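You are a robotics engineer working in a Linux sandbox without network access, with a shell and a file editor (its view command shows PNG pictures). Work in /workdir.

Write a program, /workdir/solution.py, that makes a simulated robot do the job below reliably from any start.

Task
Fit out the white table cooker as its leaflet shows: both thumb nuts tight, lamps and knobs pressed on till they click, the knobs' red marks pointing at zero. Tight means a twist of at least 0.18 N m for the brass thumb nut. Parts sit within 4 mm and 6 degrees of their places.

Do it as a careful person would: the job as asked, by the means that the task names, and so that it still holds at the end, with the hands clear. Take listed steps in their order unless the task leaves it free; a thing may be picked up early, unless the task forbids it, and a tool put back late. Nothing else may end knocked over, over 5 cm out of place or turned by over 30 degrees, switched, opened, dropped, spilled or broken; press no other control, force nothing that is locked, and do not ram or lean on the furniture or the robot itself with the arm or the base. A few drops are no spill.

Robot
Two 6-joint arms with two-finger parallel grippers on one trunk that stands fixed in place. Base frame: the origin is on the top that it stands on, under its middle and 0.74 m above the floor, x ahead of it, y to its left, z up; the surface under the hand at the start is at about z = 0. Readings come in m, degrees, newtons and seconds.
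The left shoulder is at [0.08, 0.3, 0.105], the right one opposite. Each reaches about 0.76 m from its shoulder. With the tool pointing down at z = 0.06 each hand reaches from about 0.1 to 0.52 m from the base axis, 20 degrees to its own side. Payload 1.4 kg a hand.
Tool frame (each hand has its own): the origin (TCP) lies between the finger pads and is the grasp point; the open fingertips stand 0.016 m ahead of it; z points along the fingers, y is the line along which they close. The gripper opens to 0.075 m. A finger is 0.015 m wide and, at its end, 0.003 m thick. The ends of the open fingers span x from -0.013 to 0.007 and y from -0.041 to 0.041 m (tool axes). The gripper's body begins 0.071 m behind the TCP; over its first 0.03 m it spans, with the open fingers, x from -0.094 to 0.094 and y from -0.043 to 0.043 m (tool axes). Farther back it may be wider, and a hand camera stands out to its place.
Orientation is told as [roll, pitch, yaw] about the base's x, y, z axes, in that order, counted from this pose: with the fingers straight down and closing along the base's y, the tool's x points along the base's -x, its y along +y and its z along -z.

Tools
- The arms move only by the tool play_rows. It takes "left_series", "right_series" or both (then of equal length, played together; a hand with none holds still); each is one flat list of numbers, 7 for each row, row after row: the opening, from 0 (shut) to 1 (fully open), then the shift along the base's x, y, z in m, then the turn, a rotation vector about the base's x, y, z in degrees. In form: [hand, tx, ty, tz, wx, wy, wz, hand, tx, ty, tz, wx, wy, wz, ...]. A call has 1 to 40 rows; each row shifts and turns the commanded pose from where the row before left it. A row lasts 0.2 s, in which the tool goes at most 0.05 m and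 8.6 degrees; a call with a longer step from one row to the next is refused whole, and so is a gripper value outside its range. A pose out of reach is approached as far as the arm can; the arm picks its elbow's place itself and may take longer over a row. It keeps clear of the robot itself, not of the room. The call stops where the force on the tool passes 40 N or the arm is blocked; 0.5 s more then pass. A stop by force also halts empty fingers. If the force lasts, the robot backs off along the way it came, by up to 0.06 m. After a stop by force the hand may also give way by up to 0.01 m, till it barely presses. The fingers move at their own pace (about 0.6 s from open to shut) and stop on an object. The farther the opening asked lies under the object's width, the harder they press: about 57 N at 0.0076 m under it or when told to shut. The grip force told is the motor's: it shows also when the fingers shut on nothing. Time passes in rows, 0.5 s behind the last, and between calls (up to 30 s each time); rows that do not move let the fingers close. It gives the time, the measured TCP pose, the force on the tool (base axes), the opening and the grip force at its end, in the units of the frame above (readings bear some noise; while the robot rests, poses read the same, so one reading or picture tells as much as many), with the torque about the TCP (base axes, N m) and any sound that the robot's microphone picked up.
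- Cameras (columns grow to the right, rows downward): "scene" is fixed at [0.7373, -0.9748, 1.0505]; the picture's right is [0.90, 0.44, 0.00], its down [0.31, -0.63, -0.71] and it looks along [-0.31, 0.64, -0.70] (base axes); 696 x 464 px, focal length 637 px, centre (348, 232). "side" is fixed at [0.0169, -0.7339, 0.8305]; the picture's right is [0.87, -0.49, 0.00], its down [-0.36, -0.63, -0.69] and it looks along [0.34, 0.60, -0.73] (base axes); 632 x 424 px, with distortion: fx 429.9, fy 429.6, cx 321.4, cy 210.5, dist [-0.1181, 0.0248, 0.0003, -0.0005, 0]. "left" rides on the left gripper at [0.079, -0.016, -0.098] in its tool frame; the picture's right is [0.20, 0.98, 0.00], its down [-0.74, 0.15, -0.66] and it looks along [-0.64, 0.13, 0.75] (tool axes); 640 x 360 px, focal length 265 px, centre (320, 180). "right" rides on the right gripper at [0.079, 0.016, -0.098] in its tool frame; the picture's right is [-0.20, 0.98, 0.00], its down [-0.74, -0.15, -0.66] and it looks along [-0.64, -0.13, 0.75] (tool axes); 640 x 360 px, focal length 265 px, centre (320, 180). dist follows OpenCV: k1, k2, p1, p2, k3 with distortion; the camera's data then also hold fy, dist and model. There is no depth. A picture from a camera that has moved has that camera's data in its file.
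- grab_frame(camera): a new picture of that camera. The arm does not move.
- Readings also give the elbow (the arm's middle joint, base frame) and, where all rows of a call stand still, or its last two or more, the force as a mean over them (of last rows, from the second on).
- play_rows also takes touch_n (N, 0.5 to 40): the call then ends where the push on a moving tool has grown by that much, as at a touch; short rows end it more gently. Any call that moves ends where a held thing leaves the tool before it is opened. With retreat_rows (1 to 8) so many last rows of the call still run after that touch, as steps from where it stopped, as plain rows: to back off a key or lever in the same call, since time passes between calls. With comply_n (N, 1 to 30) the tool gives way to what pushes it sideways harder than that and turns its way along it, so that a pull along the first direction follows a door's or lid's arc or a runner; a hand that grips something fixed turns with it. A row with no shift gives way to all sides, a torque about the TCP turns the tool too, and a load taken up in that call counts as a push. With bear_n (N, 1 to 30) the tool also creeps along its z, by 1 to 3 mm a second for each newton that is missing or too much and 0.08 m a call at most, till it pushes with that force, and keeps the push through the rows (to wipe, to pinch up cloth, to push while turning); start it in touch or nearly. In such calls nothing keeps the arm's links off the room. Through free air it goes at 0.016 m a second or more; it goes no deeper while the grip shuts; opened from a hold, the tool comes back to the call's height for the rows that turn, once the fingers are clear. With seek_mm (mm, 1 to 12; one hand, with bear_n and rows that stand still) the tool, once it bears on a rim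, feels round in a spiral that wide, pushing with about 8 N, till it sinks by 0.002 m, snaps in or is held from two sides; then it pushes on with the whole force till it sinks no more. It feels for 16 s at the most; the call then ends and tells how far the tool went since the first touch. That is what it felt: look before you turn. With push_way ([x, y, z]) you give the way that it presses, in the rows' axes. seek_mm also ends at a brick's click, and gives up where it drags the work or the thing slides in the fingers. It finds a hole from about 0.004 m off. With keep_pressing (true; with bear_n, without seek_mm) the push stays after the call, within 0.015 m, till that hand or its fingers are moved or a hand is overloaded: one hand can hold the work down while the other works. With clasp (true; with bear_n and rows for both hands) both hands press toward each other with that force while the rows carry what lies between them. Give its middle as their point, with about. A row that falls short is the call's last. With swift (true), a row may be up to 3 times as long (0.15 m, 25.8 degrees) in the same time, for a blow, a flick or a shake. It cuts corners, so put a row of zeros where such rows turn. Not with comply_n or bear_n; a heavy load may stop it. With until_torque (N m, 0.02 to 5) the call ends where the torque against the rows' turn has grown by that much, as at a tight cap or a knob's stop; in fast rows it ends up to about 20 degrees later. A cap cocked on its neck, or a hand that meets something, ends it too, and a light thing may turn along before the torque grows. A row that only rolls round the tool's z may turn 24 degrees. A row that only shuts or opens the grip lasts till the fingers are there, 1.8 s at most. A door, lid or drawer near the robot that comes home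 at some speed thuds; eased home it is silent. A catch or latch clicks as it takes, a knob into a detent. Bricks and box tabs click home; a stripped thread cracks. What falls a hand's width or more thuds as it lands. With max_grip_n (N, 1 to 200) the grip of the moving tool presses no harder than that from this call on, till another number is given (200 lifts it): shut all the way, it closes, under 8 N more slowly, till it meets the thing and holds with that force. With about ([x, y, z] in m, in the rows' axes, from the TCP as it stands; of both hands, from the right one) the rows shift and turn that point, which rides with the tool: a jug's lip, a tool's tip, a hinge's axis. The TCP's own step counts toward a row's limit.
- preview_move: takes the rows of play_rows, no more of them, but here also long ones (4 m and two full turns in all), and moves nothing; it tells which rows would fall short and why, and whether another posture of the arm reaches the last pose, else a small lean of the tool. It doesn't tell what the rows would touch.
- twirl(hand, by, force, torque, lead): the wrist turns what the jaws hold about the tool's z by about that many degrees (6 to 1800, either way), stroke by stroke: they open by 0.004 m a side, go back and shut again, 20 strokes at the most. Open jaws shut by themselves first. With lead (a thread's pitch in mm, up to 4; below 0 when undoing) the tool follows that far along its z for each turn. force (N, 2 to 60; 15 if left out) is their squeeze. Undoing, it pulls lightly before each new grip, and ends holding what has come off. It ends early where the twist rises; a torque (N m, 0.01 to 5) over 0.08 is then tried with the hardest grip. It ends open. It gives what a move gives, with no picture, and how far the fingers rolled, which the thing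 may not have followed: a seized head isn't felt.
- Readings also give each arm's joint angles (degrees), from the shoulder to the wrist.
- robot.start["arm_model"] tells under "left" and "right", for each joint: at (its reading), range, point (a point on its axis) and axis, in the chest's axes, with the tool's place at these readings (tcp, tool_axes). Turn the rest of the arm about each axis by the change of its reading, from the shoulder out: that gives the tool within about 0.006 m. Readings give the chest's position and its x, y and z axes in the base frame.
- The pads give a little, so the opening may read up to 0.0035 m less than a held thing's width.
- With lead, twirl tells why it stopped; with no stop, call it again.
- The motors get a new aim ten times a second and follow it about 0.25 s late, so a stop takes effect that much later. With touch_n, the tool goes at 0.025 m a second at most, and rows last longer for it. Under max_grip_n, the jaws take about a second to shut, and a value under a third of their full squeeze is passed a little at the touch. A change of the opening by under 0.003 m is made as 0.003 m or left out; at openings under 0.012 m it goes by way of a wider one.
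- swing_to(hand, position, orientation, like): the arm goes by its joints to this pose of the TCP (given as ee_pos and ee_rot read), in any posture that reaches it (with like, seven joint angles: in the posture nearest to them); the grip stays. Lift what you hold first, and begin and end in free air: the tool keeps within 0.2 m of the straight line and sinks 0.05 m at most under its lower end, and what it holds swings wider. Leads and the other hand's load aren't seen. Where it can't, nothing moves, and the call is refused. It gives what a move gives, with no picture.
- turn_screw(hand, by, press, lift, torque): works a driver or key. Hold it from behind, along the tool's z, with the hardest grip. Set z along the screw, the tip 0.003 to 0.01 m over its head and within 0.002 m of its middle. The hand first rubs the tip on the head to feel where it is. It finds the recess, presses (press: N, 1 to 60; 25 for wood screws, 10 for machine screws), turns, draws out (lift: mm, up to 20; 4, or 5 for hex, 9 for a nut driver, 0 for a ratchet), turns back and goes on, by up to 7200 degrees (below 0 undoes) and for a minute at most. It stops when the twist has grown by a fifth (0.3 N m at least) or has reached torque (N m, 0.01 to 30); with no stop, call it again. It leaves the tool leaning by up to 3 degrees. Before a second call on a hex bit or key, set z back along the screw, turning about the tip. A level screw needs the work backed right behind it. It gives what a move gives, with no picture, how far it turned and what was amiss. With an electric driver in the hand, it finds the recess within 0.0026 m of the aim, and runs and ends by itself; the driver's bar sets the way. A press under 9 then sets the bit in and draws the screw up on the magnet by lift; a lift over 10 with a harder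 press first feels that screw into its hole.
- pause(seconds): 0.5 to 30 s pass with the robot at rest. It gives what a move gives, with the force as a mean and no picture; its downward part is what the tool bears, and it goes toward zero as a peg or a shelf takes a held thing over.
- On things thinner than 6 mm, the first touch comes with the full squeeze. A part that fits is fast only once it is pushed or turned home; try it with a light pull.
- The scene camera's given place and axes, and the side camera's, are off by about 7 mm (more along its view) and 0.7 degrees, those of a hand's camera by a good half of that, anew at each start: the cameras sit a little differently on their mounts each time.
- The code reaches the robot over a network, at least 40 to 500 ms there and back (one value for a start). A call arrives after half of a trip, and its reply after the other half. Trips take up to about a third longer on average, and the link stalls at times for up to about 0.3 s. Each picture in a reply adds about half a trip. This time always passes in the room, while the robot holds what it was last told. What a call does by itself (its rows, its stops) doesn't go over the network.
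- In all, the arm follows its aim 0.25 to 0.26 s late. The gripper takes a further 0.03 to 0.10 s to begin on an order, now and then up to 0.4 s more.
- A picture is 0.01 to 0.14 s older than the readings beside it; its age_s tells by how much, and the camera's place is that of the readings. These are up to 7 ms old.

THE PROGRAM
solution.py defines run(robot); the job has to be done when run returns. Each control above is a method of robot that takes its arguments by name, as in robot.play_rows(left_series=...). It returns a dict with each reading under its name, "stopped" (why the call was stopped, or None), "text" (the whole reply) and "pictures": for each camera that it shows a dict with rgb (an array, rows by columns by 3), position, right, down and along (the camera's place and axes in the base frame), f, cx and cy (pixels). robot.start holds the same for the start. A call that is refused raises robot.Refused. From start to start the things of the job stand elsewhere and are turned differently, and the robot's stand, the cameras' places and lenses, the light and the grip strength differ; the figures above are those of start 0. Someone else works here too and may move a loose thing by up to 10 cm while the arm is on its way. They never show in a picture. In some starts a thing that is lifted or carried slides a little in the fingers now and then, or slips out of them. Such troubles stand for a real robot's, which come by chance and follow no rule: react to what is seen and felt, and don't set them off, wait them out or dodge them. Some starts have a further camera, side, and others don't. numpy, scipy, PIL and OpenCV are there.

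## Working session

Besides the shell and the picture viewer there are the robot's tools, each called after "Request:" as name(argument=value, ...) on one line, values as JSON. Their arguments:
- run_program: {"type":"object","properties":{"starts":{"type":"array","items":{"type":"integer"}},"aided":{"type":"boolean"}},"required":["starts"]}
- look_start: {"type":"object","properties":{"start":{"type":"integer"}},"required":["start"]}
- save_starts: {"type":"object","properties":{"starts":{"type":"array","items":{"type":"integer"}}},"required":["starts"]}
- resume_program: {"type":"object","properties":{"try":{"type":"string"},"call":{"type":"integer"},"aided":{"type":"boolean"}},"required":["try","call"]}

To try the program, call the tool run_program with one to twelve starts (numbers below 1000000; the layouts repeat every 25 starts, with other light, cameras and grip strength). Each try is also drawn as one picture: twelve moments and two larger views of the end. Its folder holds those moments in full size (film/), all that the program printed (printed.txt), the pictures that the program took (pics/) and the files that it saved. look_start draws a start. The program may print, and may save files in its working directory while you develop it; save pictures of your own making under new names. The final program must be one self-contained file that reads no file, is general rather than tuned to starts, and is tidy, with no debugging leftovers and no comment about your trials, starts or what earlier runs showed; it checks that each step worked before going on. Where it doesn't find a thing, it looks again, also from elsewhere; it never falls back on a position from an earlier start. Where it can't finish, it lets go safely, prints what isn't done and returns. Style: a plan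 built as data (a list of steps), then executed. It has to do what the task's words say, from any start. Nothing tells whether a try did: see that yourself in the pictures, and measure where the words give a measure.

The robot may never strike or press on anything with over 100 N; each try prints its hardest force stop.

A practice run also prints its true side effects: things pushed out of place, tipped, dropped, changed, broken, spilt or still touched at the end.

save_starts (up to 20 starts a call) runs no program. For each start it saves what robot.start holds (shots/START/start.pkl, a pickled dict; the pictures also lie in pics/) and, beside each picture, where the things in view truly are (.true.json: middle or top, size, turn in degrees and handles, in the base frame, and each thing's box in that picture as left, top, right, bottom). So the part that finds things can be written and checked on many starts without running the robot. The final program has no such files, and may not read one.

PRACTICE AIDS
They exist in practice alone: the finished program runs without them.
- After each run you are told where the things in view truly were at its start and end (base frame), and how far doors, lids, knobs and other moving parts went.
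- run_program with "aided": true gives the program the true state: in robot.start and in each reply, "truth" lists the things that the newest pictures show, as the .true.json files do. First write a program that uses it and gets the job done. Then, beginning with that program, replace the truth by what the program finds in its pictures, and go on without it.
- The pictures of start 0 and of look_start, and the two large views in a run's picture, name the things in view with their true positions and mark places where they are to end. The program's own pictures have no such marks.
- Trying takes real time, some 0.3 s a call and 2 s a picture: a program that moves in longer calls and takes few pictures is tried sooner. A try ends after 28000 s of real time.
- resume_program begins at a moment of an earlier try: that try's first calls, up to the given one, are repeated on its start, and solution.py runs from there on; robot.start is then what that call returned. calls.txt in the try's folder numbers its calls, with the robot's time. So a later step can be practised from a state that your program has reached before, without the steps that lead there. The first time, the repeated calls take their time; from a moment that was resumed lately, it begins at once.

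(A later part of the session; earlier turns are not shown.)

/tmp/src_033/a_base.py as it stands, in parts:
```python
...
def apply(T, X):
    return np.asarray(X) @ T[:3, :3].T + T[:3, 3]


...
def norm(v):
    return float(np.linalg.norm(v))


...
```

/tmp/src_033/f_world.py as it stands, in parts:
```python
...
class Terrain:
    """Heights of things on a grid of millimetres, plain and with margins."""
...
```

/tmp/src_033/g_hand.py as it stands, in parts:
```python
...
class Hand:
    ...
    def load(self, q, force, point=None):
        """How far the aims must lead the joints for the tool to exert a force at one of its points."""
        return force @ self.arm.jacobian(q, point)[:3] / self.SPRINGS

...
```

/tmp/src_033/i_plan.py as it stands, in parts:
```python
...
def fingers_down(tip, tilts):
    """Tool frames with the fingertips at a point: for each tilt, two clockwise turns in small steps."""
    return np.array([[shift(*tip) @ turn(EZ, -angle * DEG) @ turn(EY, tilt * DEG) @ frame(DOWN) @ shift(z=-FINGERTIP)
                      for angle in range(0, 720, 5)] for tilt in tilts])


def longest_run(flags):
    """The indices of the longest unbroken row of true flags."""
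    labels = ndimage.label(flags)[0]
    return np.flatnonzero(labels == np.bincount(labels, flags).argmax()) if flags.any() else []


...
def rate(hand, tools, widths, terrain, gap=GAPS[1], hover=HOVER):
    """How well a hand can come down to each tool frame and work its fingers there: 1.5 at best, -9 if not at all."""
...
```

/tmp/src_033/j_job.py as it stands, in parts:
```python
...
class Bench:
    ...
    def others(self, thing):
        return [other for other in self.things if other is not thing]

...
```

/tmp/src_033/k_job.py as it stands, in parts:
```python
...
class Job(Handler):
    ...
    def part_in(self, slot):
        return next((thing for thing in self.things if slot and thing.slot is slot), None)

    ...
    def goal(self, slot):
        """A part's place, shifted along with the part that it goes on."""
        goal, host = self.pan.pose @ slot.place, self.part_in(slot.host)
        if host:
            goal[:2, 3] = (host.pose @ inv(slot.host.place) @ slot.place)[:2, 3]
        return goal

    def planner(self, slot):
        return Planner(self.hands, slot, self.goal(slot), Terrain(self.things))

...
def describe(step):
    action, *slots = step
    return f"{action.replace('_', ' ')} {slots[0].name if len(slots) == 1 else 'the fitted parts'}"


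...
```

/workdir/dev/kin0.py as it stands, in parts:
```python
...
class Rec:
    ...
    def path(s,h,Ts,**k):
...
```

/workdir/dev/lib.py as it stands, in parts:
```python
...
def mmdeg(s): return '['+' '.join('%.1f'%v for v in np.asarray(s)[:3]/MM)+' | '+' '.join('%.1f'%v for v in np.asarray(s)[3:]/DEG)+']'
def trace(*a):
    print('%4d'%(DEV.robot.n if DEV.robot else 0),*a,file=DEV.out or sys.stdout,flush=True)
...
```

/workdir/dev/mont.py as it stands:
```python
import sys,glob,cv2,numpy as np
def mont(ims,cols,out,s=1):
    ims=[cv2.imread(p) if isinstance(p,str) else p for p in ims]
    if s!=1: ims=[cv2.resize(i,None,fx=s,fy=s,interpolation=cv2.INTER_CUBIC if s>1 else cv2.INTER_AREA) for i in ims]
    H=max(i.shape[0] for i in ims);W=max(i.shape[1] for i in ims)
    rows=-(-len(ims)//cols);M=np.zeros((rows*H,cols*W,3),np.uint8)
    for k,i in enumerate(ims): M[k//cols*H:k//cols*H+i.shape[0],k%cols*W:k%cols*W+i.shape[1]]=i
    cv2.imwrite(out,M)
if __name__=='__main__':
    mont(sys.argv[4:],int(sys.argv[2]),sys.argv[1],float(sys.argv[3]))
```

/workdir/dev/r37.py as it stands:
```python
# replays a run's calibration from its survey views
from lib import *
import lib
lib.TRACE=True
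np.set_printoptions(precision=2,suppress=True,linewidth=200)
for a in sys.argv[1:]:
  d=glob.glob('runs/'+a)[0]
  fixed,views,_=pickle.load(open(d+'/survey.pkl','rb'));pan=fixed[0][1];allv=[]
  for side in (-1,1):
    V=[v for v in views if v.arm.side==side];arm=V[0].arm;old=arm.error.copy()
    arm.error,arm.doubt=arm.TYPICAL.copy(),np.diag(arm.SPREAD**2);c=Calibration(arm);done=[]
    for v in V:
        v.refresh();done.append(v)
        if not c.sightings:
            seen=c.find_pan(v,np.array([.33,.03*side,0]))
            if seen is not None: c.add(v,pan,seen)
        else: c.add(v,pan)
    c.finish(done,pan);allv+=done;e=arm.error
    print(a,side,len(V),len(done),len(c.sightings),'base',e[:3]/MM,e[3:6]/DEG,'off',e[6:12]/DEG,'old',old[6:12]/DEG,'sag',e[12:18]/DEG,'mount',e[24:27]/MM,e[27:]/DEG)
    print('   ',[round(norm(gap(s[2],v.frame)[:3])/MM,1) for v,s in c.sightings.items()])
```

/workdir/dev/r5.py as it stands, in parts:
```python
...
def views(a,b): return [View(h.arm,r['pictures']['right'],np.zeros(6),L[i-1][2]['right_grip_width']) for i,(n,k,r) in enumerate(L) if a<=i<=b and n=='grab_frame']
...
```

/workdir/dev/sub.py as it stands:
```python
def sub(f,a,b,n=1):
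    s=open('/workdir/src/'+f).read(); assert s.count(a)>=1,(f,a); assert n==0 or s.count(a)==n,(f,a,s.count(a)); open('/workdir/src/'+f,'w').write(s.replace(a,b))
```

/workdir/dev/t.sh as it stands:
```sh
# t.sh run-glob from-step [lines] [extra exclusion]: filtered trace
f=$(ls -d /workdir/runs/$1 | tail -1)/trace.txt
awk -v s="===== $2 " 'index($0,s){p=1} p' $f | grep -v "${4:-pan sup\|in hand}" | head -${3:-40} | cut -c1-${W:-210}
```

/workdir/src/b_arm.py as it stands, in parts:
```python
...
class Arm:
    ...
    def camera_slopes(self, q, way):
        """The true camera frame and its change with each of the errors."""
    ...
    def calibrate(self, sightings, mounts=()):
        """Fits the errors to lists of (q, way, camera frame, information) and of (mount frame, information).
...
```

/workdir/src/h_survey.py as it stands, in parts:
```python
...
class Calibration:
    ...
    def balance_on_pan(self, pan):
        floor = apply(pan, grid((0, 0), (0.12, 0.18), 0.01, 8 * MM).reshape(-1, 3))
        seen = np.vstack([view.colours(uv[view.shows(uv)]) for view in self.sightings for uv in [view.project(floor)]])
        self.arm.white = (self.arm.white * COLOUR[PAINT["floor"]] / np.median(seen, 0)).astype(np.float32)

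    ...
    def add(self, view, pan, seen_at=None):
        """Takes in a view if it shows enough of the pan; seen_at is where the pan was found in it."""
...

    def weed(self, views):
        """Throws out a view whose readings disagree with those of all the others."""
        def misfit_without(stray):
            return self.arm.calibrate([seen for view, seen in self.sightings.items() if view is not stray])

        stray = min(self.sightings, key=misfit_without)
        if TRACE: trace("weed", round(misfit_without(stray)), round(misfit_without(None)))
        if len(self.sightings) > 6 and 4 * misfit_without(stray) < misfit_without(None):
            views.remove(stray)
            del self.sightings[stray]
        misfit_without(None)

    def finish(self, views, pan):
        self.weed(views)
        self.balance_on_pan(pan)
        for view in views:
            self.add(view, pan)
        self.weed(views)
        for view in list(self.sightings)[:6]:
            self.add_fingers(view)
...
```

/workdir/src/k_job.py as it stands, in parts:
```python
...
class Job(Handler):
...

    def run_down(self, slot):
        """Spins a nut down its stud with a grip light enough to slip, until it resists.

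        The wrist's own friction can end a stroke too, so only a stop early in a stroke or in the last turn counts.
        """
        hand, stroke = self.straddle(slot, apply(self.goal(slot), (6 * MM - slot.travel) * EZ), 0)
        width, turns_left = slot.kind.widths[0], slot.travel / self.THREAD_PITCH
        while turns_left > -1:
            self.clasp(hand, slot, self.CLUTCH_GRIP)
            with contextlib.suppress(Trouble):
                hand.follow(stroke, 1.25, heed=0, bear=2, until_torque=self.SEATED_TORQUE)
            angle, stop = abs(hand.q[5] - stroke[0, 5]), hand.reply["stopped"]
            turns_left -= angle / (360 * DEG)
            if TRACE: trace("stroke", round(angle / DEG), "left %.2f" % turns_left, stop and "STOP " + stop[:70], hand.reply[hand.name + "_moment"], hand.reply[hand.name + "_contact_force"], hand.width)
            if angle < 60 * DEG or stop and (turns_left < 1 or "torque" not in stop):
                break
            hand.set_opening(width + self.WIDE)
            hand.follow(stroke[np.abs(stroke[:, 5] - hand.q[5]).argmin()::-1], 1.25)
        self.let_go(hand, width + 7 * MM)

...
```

```bash
cd /workdir; grep -h "stroke.*STOP\|TROUBLE.*nut" runs/033_start1{69,70,72,73,74,75,76,66,65}/trace.txt | cut -c1-150; echo; grep "=====" runs/033_start176/trace.txt | cut -c1-80; W=170 sh dev/t.sh 033_start172 23 60 'pan sup\|marks'
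```

```text
 502 stroke 190 left 0.40 STOP stopped in row 29 (right hand): the torque grew by the amount asked; t [0.0, 0.0, -0.01] [-0.3, -1.2, -0.7] 0.0149
 587 stroke 135 left 0.56 STOP stopped in row 20 (left hand): the torque grew by the amount asked; th [-0.01, 0.02, -0.01] [0.4, 1.2, 0.5] 0.0237
 431 stroke 152 left 0.51 STOP stopped in row 22 (right hand): the held thing left the tool; the comm [-0.03, -0.03, -0.03] [-0.9, -0.5, 0.8] 0.0007
 514 stroke 87 left 0.69 STOP stopped in row 13 (left hand): the torque grew by the amount asked; th [0.04, 0.0, -0.03] [0.6, 0.7, -0.2] 0.0235
 458 stroke 120 left 0.58 STOP stopped in row 18 (right hand): the torque grew by the amount asked; t [0.05, 0.0, -0.02] [0.0, 0.6, -0.2] 0.0235
 542 stroke 44 left 0.66 STOP stopped in row 8 (left hand): the torque grew by the amount asked; the [0.06, 0.05, -0.06] [1.6, 0.0, 1.5] 0.0237
 524 stroke 146 left 0.52 STOP stopped in row 22 (right hand): the torque grew by the amount asked; t [0.0, 0.03, -0.08] [-1.6, 0.5, 0.7] 0.0235
 582 stroke 228 left 5.36 STOP stopped in row 34 (left hand): the torque grew by the amount asked; th [-0.01, 0.01, 0.01] [-0.8, 1.8, -0.3] 0.0238
 614 stroke 125 left 0.58 STOP stopped in row 19 (left hand): the torque grew by the amount asked; th [0.02, -0.06, -0.06] [-2.2, -1.0, -0.3] 0.0234
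 440 stroke 84 left 0.69 STOP stopped in row 13 (right hand): the torque grew by the amount asked; t [0.02, -0.02, -0.04] [1.3, 1.5, 2.1] 0.0235
 515 stroke 219 left 2.86 STOP stopped in row 33 (left hand): the torque grew by the amount asked; th [0.12, 0.09, -0.02] [-0.3, 0.4, 0.7] 0.0235
 519 stroke 57 left 2.70 STOP stopped in row 9 (left hand): the torque grew by the amount asked; the [-0.04, -0.06, -0.02] [1.2, -0.3, 0.4] 0.0238
 546 TROUBLE the nut still turns 
 559 stroke 184 left 4.85 STOP stopped in row 27 (left hand): the torque grew by the amount asked; th [-0.03, 0.13, -0.13] [-0.2, 1.0, -0.3] 0.0235
 567 stroke 23 left 4.16 STOP stopped in row 6 (left hand): the torque grew by the amount asked; the [-0.04, -0.01, -0.01] [1.6, -0.1, 1.7] 0.0238
 496 stroke 127 left 0.57 STOP stopped in row 19 (right hand): the torque grew by the amount asked; t [-0.03, -0.03, -0.03] [-0.1, -1.1, -0.8] 0.0234
 576 stroke 119 left 0.58 STOP stopped in row 18 (left hand): the torque grew by the amount asked; th [-0.05, 0.01, -0.05] [-2.0, 0.7, -1.2] 0.0234
 586 stroke 139 left 0.59 STOP stopped in row 20 (right hand): the torque grew by the amount asked; t [0.02, -0.03, -0.04] [-0.8, 0.7, 0.2] 0.0236
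 670 stroke 134 left 0.53 STOP stopped in row 20 (left hand): the torque grew by the amount asked; th [0.0, 0.05, -0.1] [-1.1, 0.3, 1.0] 0.0236
 415 stroke 121 left 0.57 STOP stopped in row 18 (right hand): the torque grew by the amount asked; t [-0.03, -0.03, -0.1] [-1.7, -0.2, 0.7] 0.0234
 495 stroke 148 left 0.50 STOP stopped in row 22 (left hand): the torque grew by the amount asked; th [-0.04, 0.04, -0.1] [-2.1, 1.5, 0.6] 0.0234
 541 stroke 48 left 0.77 STOP stopped in row 8 (right hand): the torque grew by the amount asked; th [-0.02, -0.14, -0.08] [0.8, 1.3, 2.7] 0.0234
 623 stroke 79 left 0.68 STOP stopped in row 12 (left hand): the torque grew by the amount asked; th [-0.15, -0.04, -0.09] [0.7, 1.3, 0.2] 0.0234

  66 ===== 0 fit spring 1 try 1 t 153 real 550
  88 ===== 1 fit spring 2 try 1 t 233 real 662
 106 ===== 2 fit spring 3 try 1 t 269 real 737
 121 ===== 3 fit spring 4 try 1 t 298 real 786
 136 ===== 4 fit spring 5 try 1 t 331 real 859
 161 ===== 4 fit spring 5 try 2 t 392 real 951
 180 ===== 5 fit spring 6 try 1 t 427 real 1009
 214 ===== 6 fit capacitor try 1 t 512 real 1187
 276 ===== 7 fit terminal block try 1 t 643 real 1345
 291 ===== 8 fit right regulator try 1 t 677 real 1393
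 308 ===== 9 fit left regulator try 1 t 708 real 1437
 413 ===== 10 review the fitted parts try 1 t 909 real 1809
 427 ===== 11 fit right element try 1 t 956 real 1870
 443 ===== 12 fit left element try 1 t 986 real 1926
 463 ===== 13 review the fitted parts try 1 t 1022 real 1992
 477 ===== 14 fit control panel try 1 t 1064 real 2049
 494 ===== 15 fit right thumb nut try 1 t 1093 real 2101
 544 ===== 16 run down right thumb nut try 1 t 1185 real 2272
 588 ===== 17 tighten right thumb nut try 1 t 1387 real 2721
 610 ===== 18 fit left thumb nut try 1 t 1430 real 2820
 629 ===== 19 run down left thumb nut try 1 t 1465 real 2882
 672 ===== 20 tighten left thumb nut try 1 t 1668 real 3383
 694 ===== 21 fit orange lamp try 1 t 1707 real 3466
 733 ===== 22 press orange lamp try 1 t 1785 real 3556
 746 ===== 23 fit red lamp try 1 t 1821 real 3617
 773 ===== 24 press red lamp try 1 t 1878 real 3691
 787 ===== 25 fit right knob try 1 t 1918 real 3774
 837 ===== 26 press right knob try 1 t 2011 real 3938
 856 ===== 27 point right knob try 1 t 2062 real 4033
 862 ===== 28 fit left knob try 1 t 2074 real 4047
 878 ===== 29 press left knob try 1 t 2105 real 4086
 896 ===== 30 point left knob try 1 t 2148 real 4164
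 915 ===== 31 review the fitted parts try 1 t 2187 real 4201
 930 ===== end
 599 ===== 23 fit red lamp try 1 t 1430 real 2962
 605 inspect red lamp (np.float64(0.68), '[0.1 0.0 -0.1 | -3.1 -0.7 0.4]', array([-0.305, -0.932,  0.196])) ['#156', '#157', '#158']
 605 plan red lamp ['-9.00 right', '-9.00 left'] tilt 73
 610 nudged red lamp [ -5.694 -21.25    0.   ]
 616 inspect red lamp (np.float64(0.65), '[5.2 8.2 -0.2 | 106.5 21.1 -22.7]', array([0.98 , 0.043, 0.196])) ['#159', '#160', '#161']
 616 TROUBLE there is no room to take the red lamp 
 616 ===== 23 fit red lamp try 2 t 1467 real 3018
 616 plan red lamp ['-1.35 right', '-9.00 left'] tilt 44
 618 track red lamp sup 0.78/0.42 n 77 mean 3.0 merit 1.08 moved [0.5 0.1 0.1 | -0.0 0.1 -2.6] #162
 619 grip off [-4.0 -1.9 -1.4 | 0.1 -0.4 0.3]
 621 grip off [-5.7 -2.8 0.4 | 0.4 -1.1 0.0]
 623 grip off [-2.5 -3.2 -3.2 | 0.2 -0.4 0.3]
 624 TROUBLE the fingers do not get down round the red lamp 
 624 ===== 23 fit red lamp try 3 t 1481 real 3036
 630 inspect red lamp (np.float64(0.75), '[2.0 0.8 -0.2 | -3.7 -0.9 12.3]', array([ 0.98 , -0.023,  0.196])) ['#163', '#164', '#165']
 630 plan red lamp ['0.22 right', '-9.00 left', '0.34 right'] tilt 14
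 632 track red lamp sup 0.75/0.76 n 102 mean 2.6 merit 1.00 moved [-0.2 2.0 0.1 | -0.0 0.0 0.7] #166
 633 grip off [0.9 -2.0 -1.4 | -0.0 -0.3 0.1]
 634 width 14.8 of 15.0 force 30 [0.7 -1.2 -1.2 | -0.0 -0.2 0.4]
 636 track red lamp sup 0.79/0.81 n 60 mean 2.9 merit 1.09 moved [-0.6 -0.9 0.5 | -0.3 0.8 -1.3] #167
 636 in hand 1 [0.9 -0.6 -0.6 | -0.1 0.5 1.4]
 636 goal quality -9.0
 636 stopover [np.float64(1.0), np.float64(0.0)] [ 0.232 -0.183  0.012]
 641 track red lamp sup 0.68/0.70 n 109 mean 2.4 merit 0.93 moved [-1.0 -1.3 0.0 | 0.1 0.1 -0.4] #168
 641 plan red lamp ['-8.75 right', '-8.75 left', '0.61 right', '0.52 left'] tilt 4
 643 track red lamp sup 0.70/0.71 n 115 mean 2.5 merit 0.96 moved [0.6 1.5 0.0 | 0.1 0.1 0.9] #169
 644 grip off [0.7 -1.9 0.6 | 0.0 -0.0 0.0]
 645 width 15.0 of 15.0 force 30 [1.1 -2.0 2.1 | 0.1 0.2 0.0]
 647 track red lamp sup 0.69/0.71 n 56 mean 2.6 merit 0.96 moved [-0.5 -0.8 0.2 | 1.1 1.2 -2.8] #170
 647 in hand 1 [-0.1 -1.0 -0.2 | -0.3 1.6 2.8]
 647 goal quality -9.0
 647 stopover [np.float64(0.571313690507181), np.float64(0.0)] [ 0.296 -0.313  0.012]
 652 track red lamp sup 0.70/0.71 n 107 mean 2.4 merit 0.95 moved [0.1 1.8 0.1 | -0.1 0.0 -0.1] #171
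 652 plan red lamp ['1.41 right', '-8.50 left'] tilt 41
 654 track red lamp sup 0.65/0.65 n 101 mean 2.9 merit 0.94 moved [0.7 -1.0 -0.0 | -0.0 0.0 -1.1] #172
 655 grip off [2.7 2.1 -4.2 | -0.1 0.0 -0.1]
 657 grip off [2.9 2.0 -3.9 | -0.4 -0.0 -0.2]
 659 grip off [2.7 2.3 -3.6 | -0.5 -0.2 -0.4]
 660 TROUBLE the fingers do not get down round the red lamp 
 660 ===== 23 fit red lamp try 4 t 1553 real 3152
 666 inspect red lamp (np.float64(0.61), '[-0.2 -0.4 0.0 | 3.1 15.0 -2.9]', array([0.98 , 0.01 , 0.196])) ['#173', '#174', '#175']
 666 plan red lamp ['0.77 right', '-9.00 left'] tilt 34
 668 track red lamp sup 0.71/0.71 n 99 mean 3.1 merit 1.03 moved [0.1 0.5 -0.0 | -0.0 0.0 0.7] #176
 669 grip off [-1.7 0.0 -2.7 | 0.1 0.3 0.7]
 671 grip off [-0.9 -0.1 0.1 | -0.4 -0.1 -0.0]
 672 width 14.7 of 15.0 force 30 [-0.3 -0.6 0.8 | -0.1 0.1 0.1]
 674 track red lamp sup 0.85/0.84 n 68 mean 3.1 merit 1.15 moved [0.1 0.4 0.3 | 1.5 0.3 -0.6] #177
 674 in hand 1 [0.5 0.0 -0.0 | 0.2 1.4 0.8]
 674 goal quality 0.82
 676 track red lamp sup 0.82/0.82 n 60 mean 3.1 merit 1.12 moved [-0.5 -0.4 -0.2 | -0.8 1.8 -1.1] #178
 676 in hand 1 [0.6 0.1 -0.3 | 0.3 1.9 1.3]
 678 dab 0 hover [-1.   2.7  8.4] aim [0. 0.] landed [-1.5  1.6 -5.6] [-0.5  0.1  0.1] [-0.3, -0.2, -0.2]
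 680 PAN WIDER sup 0.22 -> 0.40 [-2.5 0.4 -0.4 | -0.1 0.1 0.0] #179
 680 track red lamp sup 0.76/0.76 n 38 mean 0.8 merit 0.83 moved [-1.3 -0.8 -0.3 | -1.5 2.9 -1.0] #180
 680 in hand 1 [1.2 0.4 -0.9 | 0.0 3.1 1.4]
 680 seen [-1.7 1.7 4.6 | -0.7 1.0 -0.1] high 4.7 early 6 IN
 683 track red lamp sup 0.26/0.46 n 75 mean 1.4 merit 0.56 moved [-0.9 0.9 -1.8 | -0.0 -0.0 -0.1] #181
 683 CHECK red lamp [-0.9 0.9 -1.8 | -0.0 -0.0 -0.1]
 683 ===== 24 press red lamp try 1 t 1600 real 3230
 688 push 8 0 [-1.9 0.5 -0.2 | 0.2 0.6 -0.0] [-0.2, 0.3, 7.7]
```

```bash
cd /workdir; cat > /tmp/e4.py <<'EOF'
import sys; sys.path.insert(0,'dev')
from sub import sub
sub('h_survey.py','''    def weed(self, views):
        """Throws out a view whose readings disagree with those of all the others."""
        def misfit_without(stray):
            return self.arm.calibrate([seen for view, seen in self.sightings.items() if view is not stray])

        stray = min(self.sightings, key=misfit_without)
        if TRACE: trace("weed", round(misfit_without(stray)), round(misfit_without(None)))
        if len(self.sightings) > 6 and 4 * misfit_without(stray) < misfit_without(None):
            views.remove(stray)
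            del self.sightings[stray]
        misfit_without(None)

    def finish(self, views, pan):
        self.weed(views)
        self.balance_on_pan(pan)
        for view in views:
            self.add(view, pan)
        self.weed(views)
''','''    def stray(self):
        """The view whose readings disagree with those of all the others, if there is one."""
        def misfit_without(left_out):
            return self.arm.calibrate([seen for view, seen in self.sightings.items() if view is not left_out])

        worst = min(self.sightings, key=misfit_without)
        q, way, seen, _ = self.sightings[worst]
        rest, off = misfit_without(worst), gap(seen, self.arm.camera_slopes(q, way)[0])
        if TRACE: trace("stray", round(rest), round(misfit_without(None)), mmdeg(off))
        return worst if misfit_without(None) > 3 * rest and norm(off[:3]) > 4 * MM and len(self.sightings) > 6 else None

    def finish(self, views, pan):
        self.balance_on_pan(pan)
        for _ in range(3):
            for view in views:
                self.add(view, pan)
            stray = self.stray()
            if stray is None:
                break
            views.remove(stray)
            del self.sightings[stray]
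            self.arm.calibrate(self.sightings.values())
            for view in views:
                self.add(view, pan)
''')
EOF
python3 /tmp/e4.py; export OMP_NUM_THREADS=1; (python3 dev/r37.py 033_start171 033_start165 > /tmp/a.txt 2>&1 &  python3 dev/r37.py 030_start1 033_start172 > /tmp/b.txt 2>&1; wait); cat /tmp/a.txt /tmp/b.txt | sed 's/np.float64//g'
```

```text
   0 find_pan 10 ((0.89), 999, array([0.36, 0.02, 0.01]))
  sighting 2 3 530 0.56
  sighting 2 3 77 0.02
   0 stray 296 1915 [-3.4 -2.9 -6.0 | -0.8 0.7 -0.2]
   0 stray 65 197 [-0.4 0.4 1.3 | 0.1 -0.1 -0.0]
033_start171 -1 15 14 11 base [ 8.22 34.75 -6.12] [-0.13 -0.56 -2.01] off [-0.61 -0.26 -0.33  4.47 -0.35  3.59] old [-0.57 -0.88 -3.69  7.81 -0.64  1.75] sag [ 0.04  0.06  0.12  0.24 -0.08  0.25] mount [-2.6   0.38 -3.06] [-0.07 -0.15  0.79]
    [1.1, 0.8, 0.3, 0.4, 0.6, 0.4, 0.4, 4.2, 0.5, 0.3, 0.3]
   0 find_pan 29 ((0.44), 823, array([ 0.34,  0.05, -0.02]))
   0 find_pan 1 ((0.9), 950, array([ 0.36,  0.02, -0.01]))
   0 stray 218 326 [0.5 0.2 0.2 | 0.0 -0.0 -0.0]
033_start171 1 16 16 14 base [ 3.87 38.09 -1.38] [-0.23 -0.68 -2.01] off [-0.61  0.08 -0.8  -3.53 -1.21  2.31] old [-0.61  0.08 -0.8  -3.53 -1.21  2.31] sag [ 0.04  0.04  0.08  0.73  0.86 -0.2 ] mount [ 2.5   1.6  -6.02] [0.01 0.41 0.51]
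    [0.7, 0.2, 0.3, 0.5, 0.5, 0.4, 0.3, 0.2, 0.4, 0.3, 0.4, 0.2, 0.4, 0.5]
   0 find_pan 0 ((0.93), 968, array([ 0.35, -0.01, -0.01]))
   0 stray 127 478 [0.1 0.8 -0.1 | 0.2 0.1 0.0]
033_start165 -1 15 15 11 base [ 1.06 -6.08 -0.07] [-0.03 -1.18 -0.34] off [-0.1   0.77 -0.16 -0.54  1.51 -0.64] old [-0.1   0.77 -0.16 -0.54  1.51 -0.64] sag [ 0.04  0.02  0.05  0.63  1.09 -1.  ] mount [-0.32 -1.06 -4.79] [-0.14  0.31 -0.61]
    [0.8, 0.7, 0.6, 0.3, 0.2, 0.4, 0.4, 0.1, 0.4, 0.5, 0.2]
   0 find_pan 2 ((0.92), 944, array([ 0.35, -0.  ,  0.  ]))
   0 stray 222 466 [0.3 0.3 0.4 | 0.1 -0.1 0.1]
033_start165 1 15 15 11 base [-0.24 -2.88 -3.26] [ 0.04 -0.52 -0.29] off [-0.09 -0.14 -0.1  -0.49  0.57  2.15] old [-0.09 -0.14 -0.1  -0.49  0.57  2.15] sag [ 0.04  0.05 -0.06  0.48  1.04 -0.82] mount [-3.36  3.49  6.  ] [0.26 0.03 1.04]
    [0.3, 0.5, 0.5, 0.8, 0.5, 0.2, 0.6, 0.3, 0.1, 0.4, 0.5]
   0 find_pan 0 ((0.91), 1024, array([ 0.34,  0.06, -0.  ]))
   0 stray 157 649 [-0.3 -1.3 1.2 | 0.9 -0.3 0.1]
030_start1 -1 15 15 11 base [-13.18   4.08  -1.2 ] [-0.22 -0.72  0.2 ] off [ 0.06 -0.49 -0.09 -1.75 -1.69 -0.44] old [ 0.06 -0.49 -0.09 -1.75 -1.69 -0.44] sag [ 0.04  0.12  0.09 -0.25 -0.56  1.95] mount [ 6.46 -2.34 -0.9 ] [-0.05  0.05 -0.65]
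    [0.7, 0.2, 0.7, 0.6, 0.5, 1.0, 0.8, 1.0, 0.2, 0.2, 0.2]
   0 find_pan 10 ((0.91), 809, array([ 0.35,  0.07, -0.  ]))
   0 stray 258 468 [-0.7 1.3 -0.6 | 0.0 -0.0 0.0]
030_start1 1 15 15 13 base [-7.58  6.25 -4.39] [ 0.24 -1.22  0.25] off [ 0.08  0.37 -0.26 -1.15 -2.88 -0.25] old [ 0.08  0.37 -0.26 -1.15 -2.88 -0.25] sag [0.04 0.03 0.06 0.11 0.37 1.17] mount [1.56 0.15 2.39] [-0.24 -0.17  0.12]
    [0.8, 0.4, 0.7, 0.6, 0.2, 0.3, 0.2, 0.4, 0.2, 1.3, 0.3, 0.3, 0.9]
   0 find_pan 0 ((0.93), 929, array([ 0.33, -0.01, -0.  ]))
   0 stray 145 336 [-0.6 -0.5 0.4 | 0.0 0.1 0.2]
033_start172 -1 15 15 13 base [-7.43  0.18 -1.18] [-0.18 -0.37 -0.74] off [-0.22  0.3  -0.46  0.46  0.69  0.13] old [-0.22  0.3  -0.46  0.46  0.69  0.13] sag [ 0.04  0.    0.02  0.54  0.56 -0.53] mount [-3.38 -2.51  1.42] [ 0.16 -0.11 -0.7 ]
    [0.5, 0.4, 0.1, 0.2, 1.1, 0.4, 0.3, 0.1, 0.3, 0.3, 0.5, 0.2, 0.7]
   0 find_pan 2 ((0.9), 955, array([0.33, 0.  , 0.  ]))
   0 stray 79 318 [0.2 -0.5 -0.1 | -0.1 -0.2 -0.1]
033_start172 1 15 15 11 base [-1.97 -1.94  0.28] [ 0.01 -0.59 -0.93] off [-0.28 -0.    0.44 -0.99  1.37 -2.28] old [-0.28 -0.    0.44 -0.99  1.37 -2.28] sag [0.04 0.04 0.   0.3  1.03 1.06] mount [-0.25  2.26  5.96] [-0.31  0.37  0.52]
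    [0.4, 0.2, 0.4, 0.3, 0.2, 0.4, 0.4, 0.4, 0.1, 0.4, 0.3]
```

```bash
cd /workdir; cat > /tmp/e5.py <<'EOF'
import sys; sys.path.insert(0,'dev')
from sub import sub
sub('h_survey.py','''        for _ in range(3):
            for view in views:
                self.add(view, pan)
            stray = self.stray()
            if stray is None:
                break
            views.remove(stray)
            del self.sightings[stray]
            self.arm.calibrate(self.sightings.values())
            for view in views:
                self.add(view, pan)
''','''        for view in views:
            self.add(view, pan)
        stray = self.stray()
        if stray:
            views.remove(stray)
            del self.sightings[stray]
            self.arm.calibrate(self.sightings.values())
            for view in 2 * views:
                self.add(view, pan)
''')
EOF
python3 /tmp/e5.py; export OMP_NUM_THREADS=1; (python3 dev/r37.py 033_start171 > /tmp/a.txt 2>&1 &  python3 dev/fin.py 'runs/033_*' fin 5 > /tmp/b.txt 2>&1; wait); cat /tmp/a.txt /tmp/b.txt | sed 's/np.float64//g'; cat dev/fin.py; ls v/fin*
```

```text
   0 find_pan 10 ((0.89), 999, array([0.36, 0.02, 0.01]))
  sighting 2 3 530 0.56
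  sighting 2 3 77 0.02
   0 stray 296 1915 [-3.4 -2.9 -6.0 | -0.8 0.7 -0.2]
033_start171 -1 15 14 11 base [ 8.22 34.75 -6.12] [-0.13 -0.56 -2.01] off [-0.61 -0.26 -0.33  4.47 -0.35  3.59] old [-0.57 -0.88 -3.69  7.81 -0.64  1.75] sag [ 0.04  0.06  0.12  0.24 -0.08  0.25] mount [-2.6   0.38 -3.06] [-0.07 -0.15  0.79]
    [1.1, 0.8, 0.3, 0.4, 0.6, 0.4, 0.4, 4.2, 0.5, 0.3, 0.3]
   0 find_pan 29 ((0.44), 823, array([ 0.34,  0.05, -0.02]))
   0 find_pan 1 ((0.9), 950, array([ 0.36,  0.02, -0.01]))
   0 stray 218 326 [0.5 0.2 0.2 | 0.0 -0.0 -0.0]
033_start171 1 16 16 14 base [ 3.87 38.09 -1.38] [-0.23 -0.68 -2.01] off [-0.61  0.08 -0.8  -3.53 -1.21  2.31] old [-0.61  0.08 -0.8  -3.53 -1.21  2.31] sag [ 0.04  0.04  0.08  0.73  0.86 -0.2 ] mount [ 2.5   1.6  -6.02] [0.01 0.41 0.51]
    [0.7, 0.2, 0.3, 0.5, 0.5, 0.4, 0.3, 0.2, 0.4, 0.3, 0.4, 0.2, 0.4, 0.5]
# montage of the last review pictures: python3 dev/fin.py 'runs/031_*' out [n per side]
import sys,glob,cv2,numpy as np,os,json
rows=[]
for d in sorted(glob.glob(sys.argv[1])):
    fs=sorted(glob.glob(d+'/pics/*.png'),key=lambda f:int(os.path.basename(f).split('_')[0]))[-6:]
    def score(f):
        im=cv2.imread(f).astype(int);b,g,r=im[...,0],im[...,1],im[...,2]
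        return ((r>120)&(r>2.2*g)&(r>2.2*b)).sum()
    pick=[max([f for f in fs if s in f],key=score) for s in ('right','left')]
    ims=[cv2.imread(f) for f in pick]
    for im,f in zip(ims,pick): cv2.putText(im,d.split('start')[-1]+' '+os.path.basename(f),(5,350),0,.6,(0,255,255),2)
    rows.append(np.hstack(ims))
n=int(sys.argv[3]) if len(sys.argv)>3 else 5
for k in range(0,len(rows),n): cv2.imwrite('v/%s%d.png'%(sys.argv[2],k//n),np.vstack(rows[k:k+n]))
v/fin0.png
v/fin1.png
v/fin2.png
```

```bash
cd /workdir; cat > dev/r38.py <<'EOF'
# reach of the goals under wrist offsets
from lib import *
np.set_printoptions(precision=2,suppress=True,linewidth=200)
new=Arm.room
def old(self,q):
    room=np.minimum(np.minimum(q-JOINT_LOW,JOINT_HIGH-q).min(-1),FARTHEST_INWARD+self.side*q[...,0]);return np.nan_to_num(room,nan=-1)
for d in sys.argv[1:]:
  for i,step in enumerate(PLAN):
    if step[0] not in('fit','run_down','point') or i in (1,2,4): continue
    job,_=pickle.load(open('runs/%s/ck_%02d.pkl'%(d,i),'rb'));slot=step[1];out=[]
    for h in job.hands: h.arm.error[9]=6*DEG
    for f in (old,new):
        Arm.room=f
        if step[0]=='fit':
            p=job.planner(slot);out.append([(round(q.max(),2),int((q>.35).sum())) for q in p.at_goal.values()])
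        else:
            tip=apply(job.goal(slot),(6*MM-slot.travel)*EZ);terrain=Terrain(job.others(job.part_in(slot)))
            out.append([5*len(longest_run(rate(h,t,slot.kind.widths[0],terrain,7*MM,10*MM)>0)) for h in job.hands for t in fingers_down(tip,(0,-8,-16))])
    print(d,describe(step),*[str(o).replace('np.float64','') for o in out],flush=True)
EOF
export OMP_NUM_THREADS=1; python3 dev/r38.py 033_start165
```

```text
033_start165 fit spring 1 [((1.45), 174), ((1.5), 168)] [((1.39), 174), ((1.5), 166)]
033_start165 fit spring 4 [((1.5), 190), ((1.5), 168)] [((1.5), 190), ((1.5), 168)]
033_start165 fit spring 6 [((1.5), 194), ((1.39), 120)] [((1.5), 194), ((1.39), 120)]
033_start165 fit capacitor [((1.49), 126), ((1.49), 112)] [((1.49), 118), ((1.43), 112)]
033_start165 fit terminal block [((1.5), 112), ((1.5), 108)] [((1.5), 108), ((1.5), 106)]
033_start165 fit right regulator [((1.5), 78), ((1.19), 9)] [((1.49), 77), ((1.19), 9)]
033_start165 fit left regulator [((1.19), 9), ((1.5), 77)] [((1.19), 9), ((1.49), 71)]
033_start165 fit right element [((1.5), 76), ((1.5), 21)] [((1.5), 72), ((1.5), 20)]
033_start165 fit left element [((1.5), 24), ((1.5), 73)] [((1.5), 24), ((1.5), 66)]
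033_start165 fit control panel [((0.93), 10), ((0.79), 7)] [((0.79), 10), ((0.73), 7)]
033_start165 fit right thumb nut [((1.5), 66), ((0.15), 0)] [((1.5), 66), ((0.15), 0)]
033_start165 run down right thumb nut [245, 240, 230, 0, 0, 0] [245, 240, 230, 0, 0, 0]
033_start165 fit left thumb nut [((0.15), 0), ((1.5), 66)] [((0.15), 0), ((1.5), 66)]
033_start165 run down left thumb nut [0, 0, 0, 245, 240, 230] [0, 0, 0, 245, 240, 230]
033_start165 fit orange lamp [((1.39), 66), ((1.1), 42)] [((1.29), 66), ((1.1), 42)]
033_start165 fit red lamp [((1.21), 44), ((1.26), 64)] [((1.19), 44), ((1.21), 60)]
033_start165 fit right knob [((1.5), 209), ((0.56), 10)] [((1.46), 184), ((0.56), 10)]
033_start165 point right knob [245, 235, 235, 0, 0, 0] [85, 235, 225, 0, 0, 0]
033_start165 fit left knob [((0.9), 19), ((1.5), 189)] [((0.9), 19), ((1.46), 161)]
033_start165 point left knob [0, 0, 0, 80, 240, 230] [0, 0, 0, 60, 240, 200]
```

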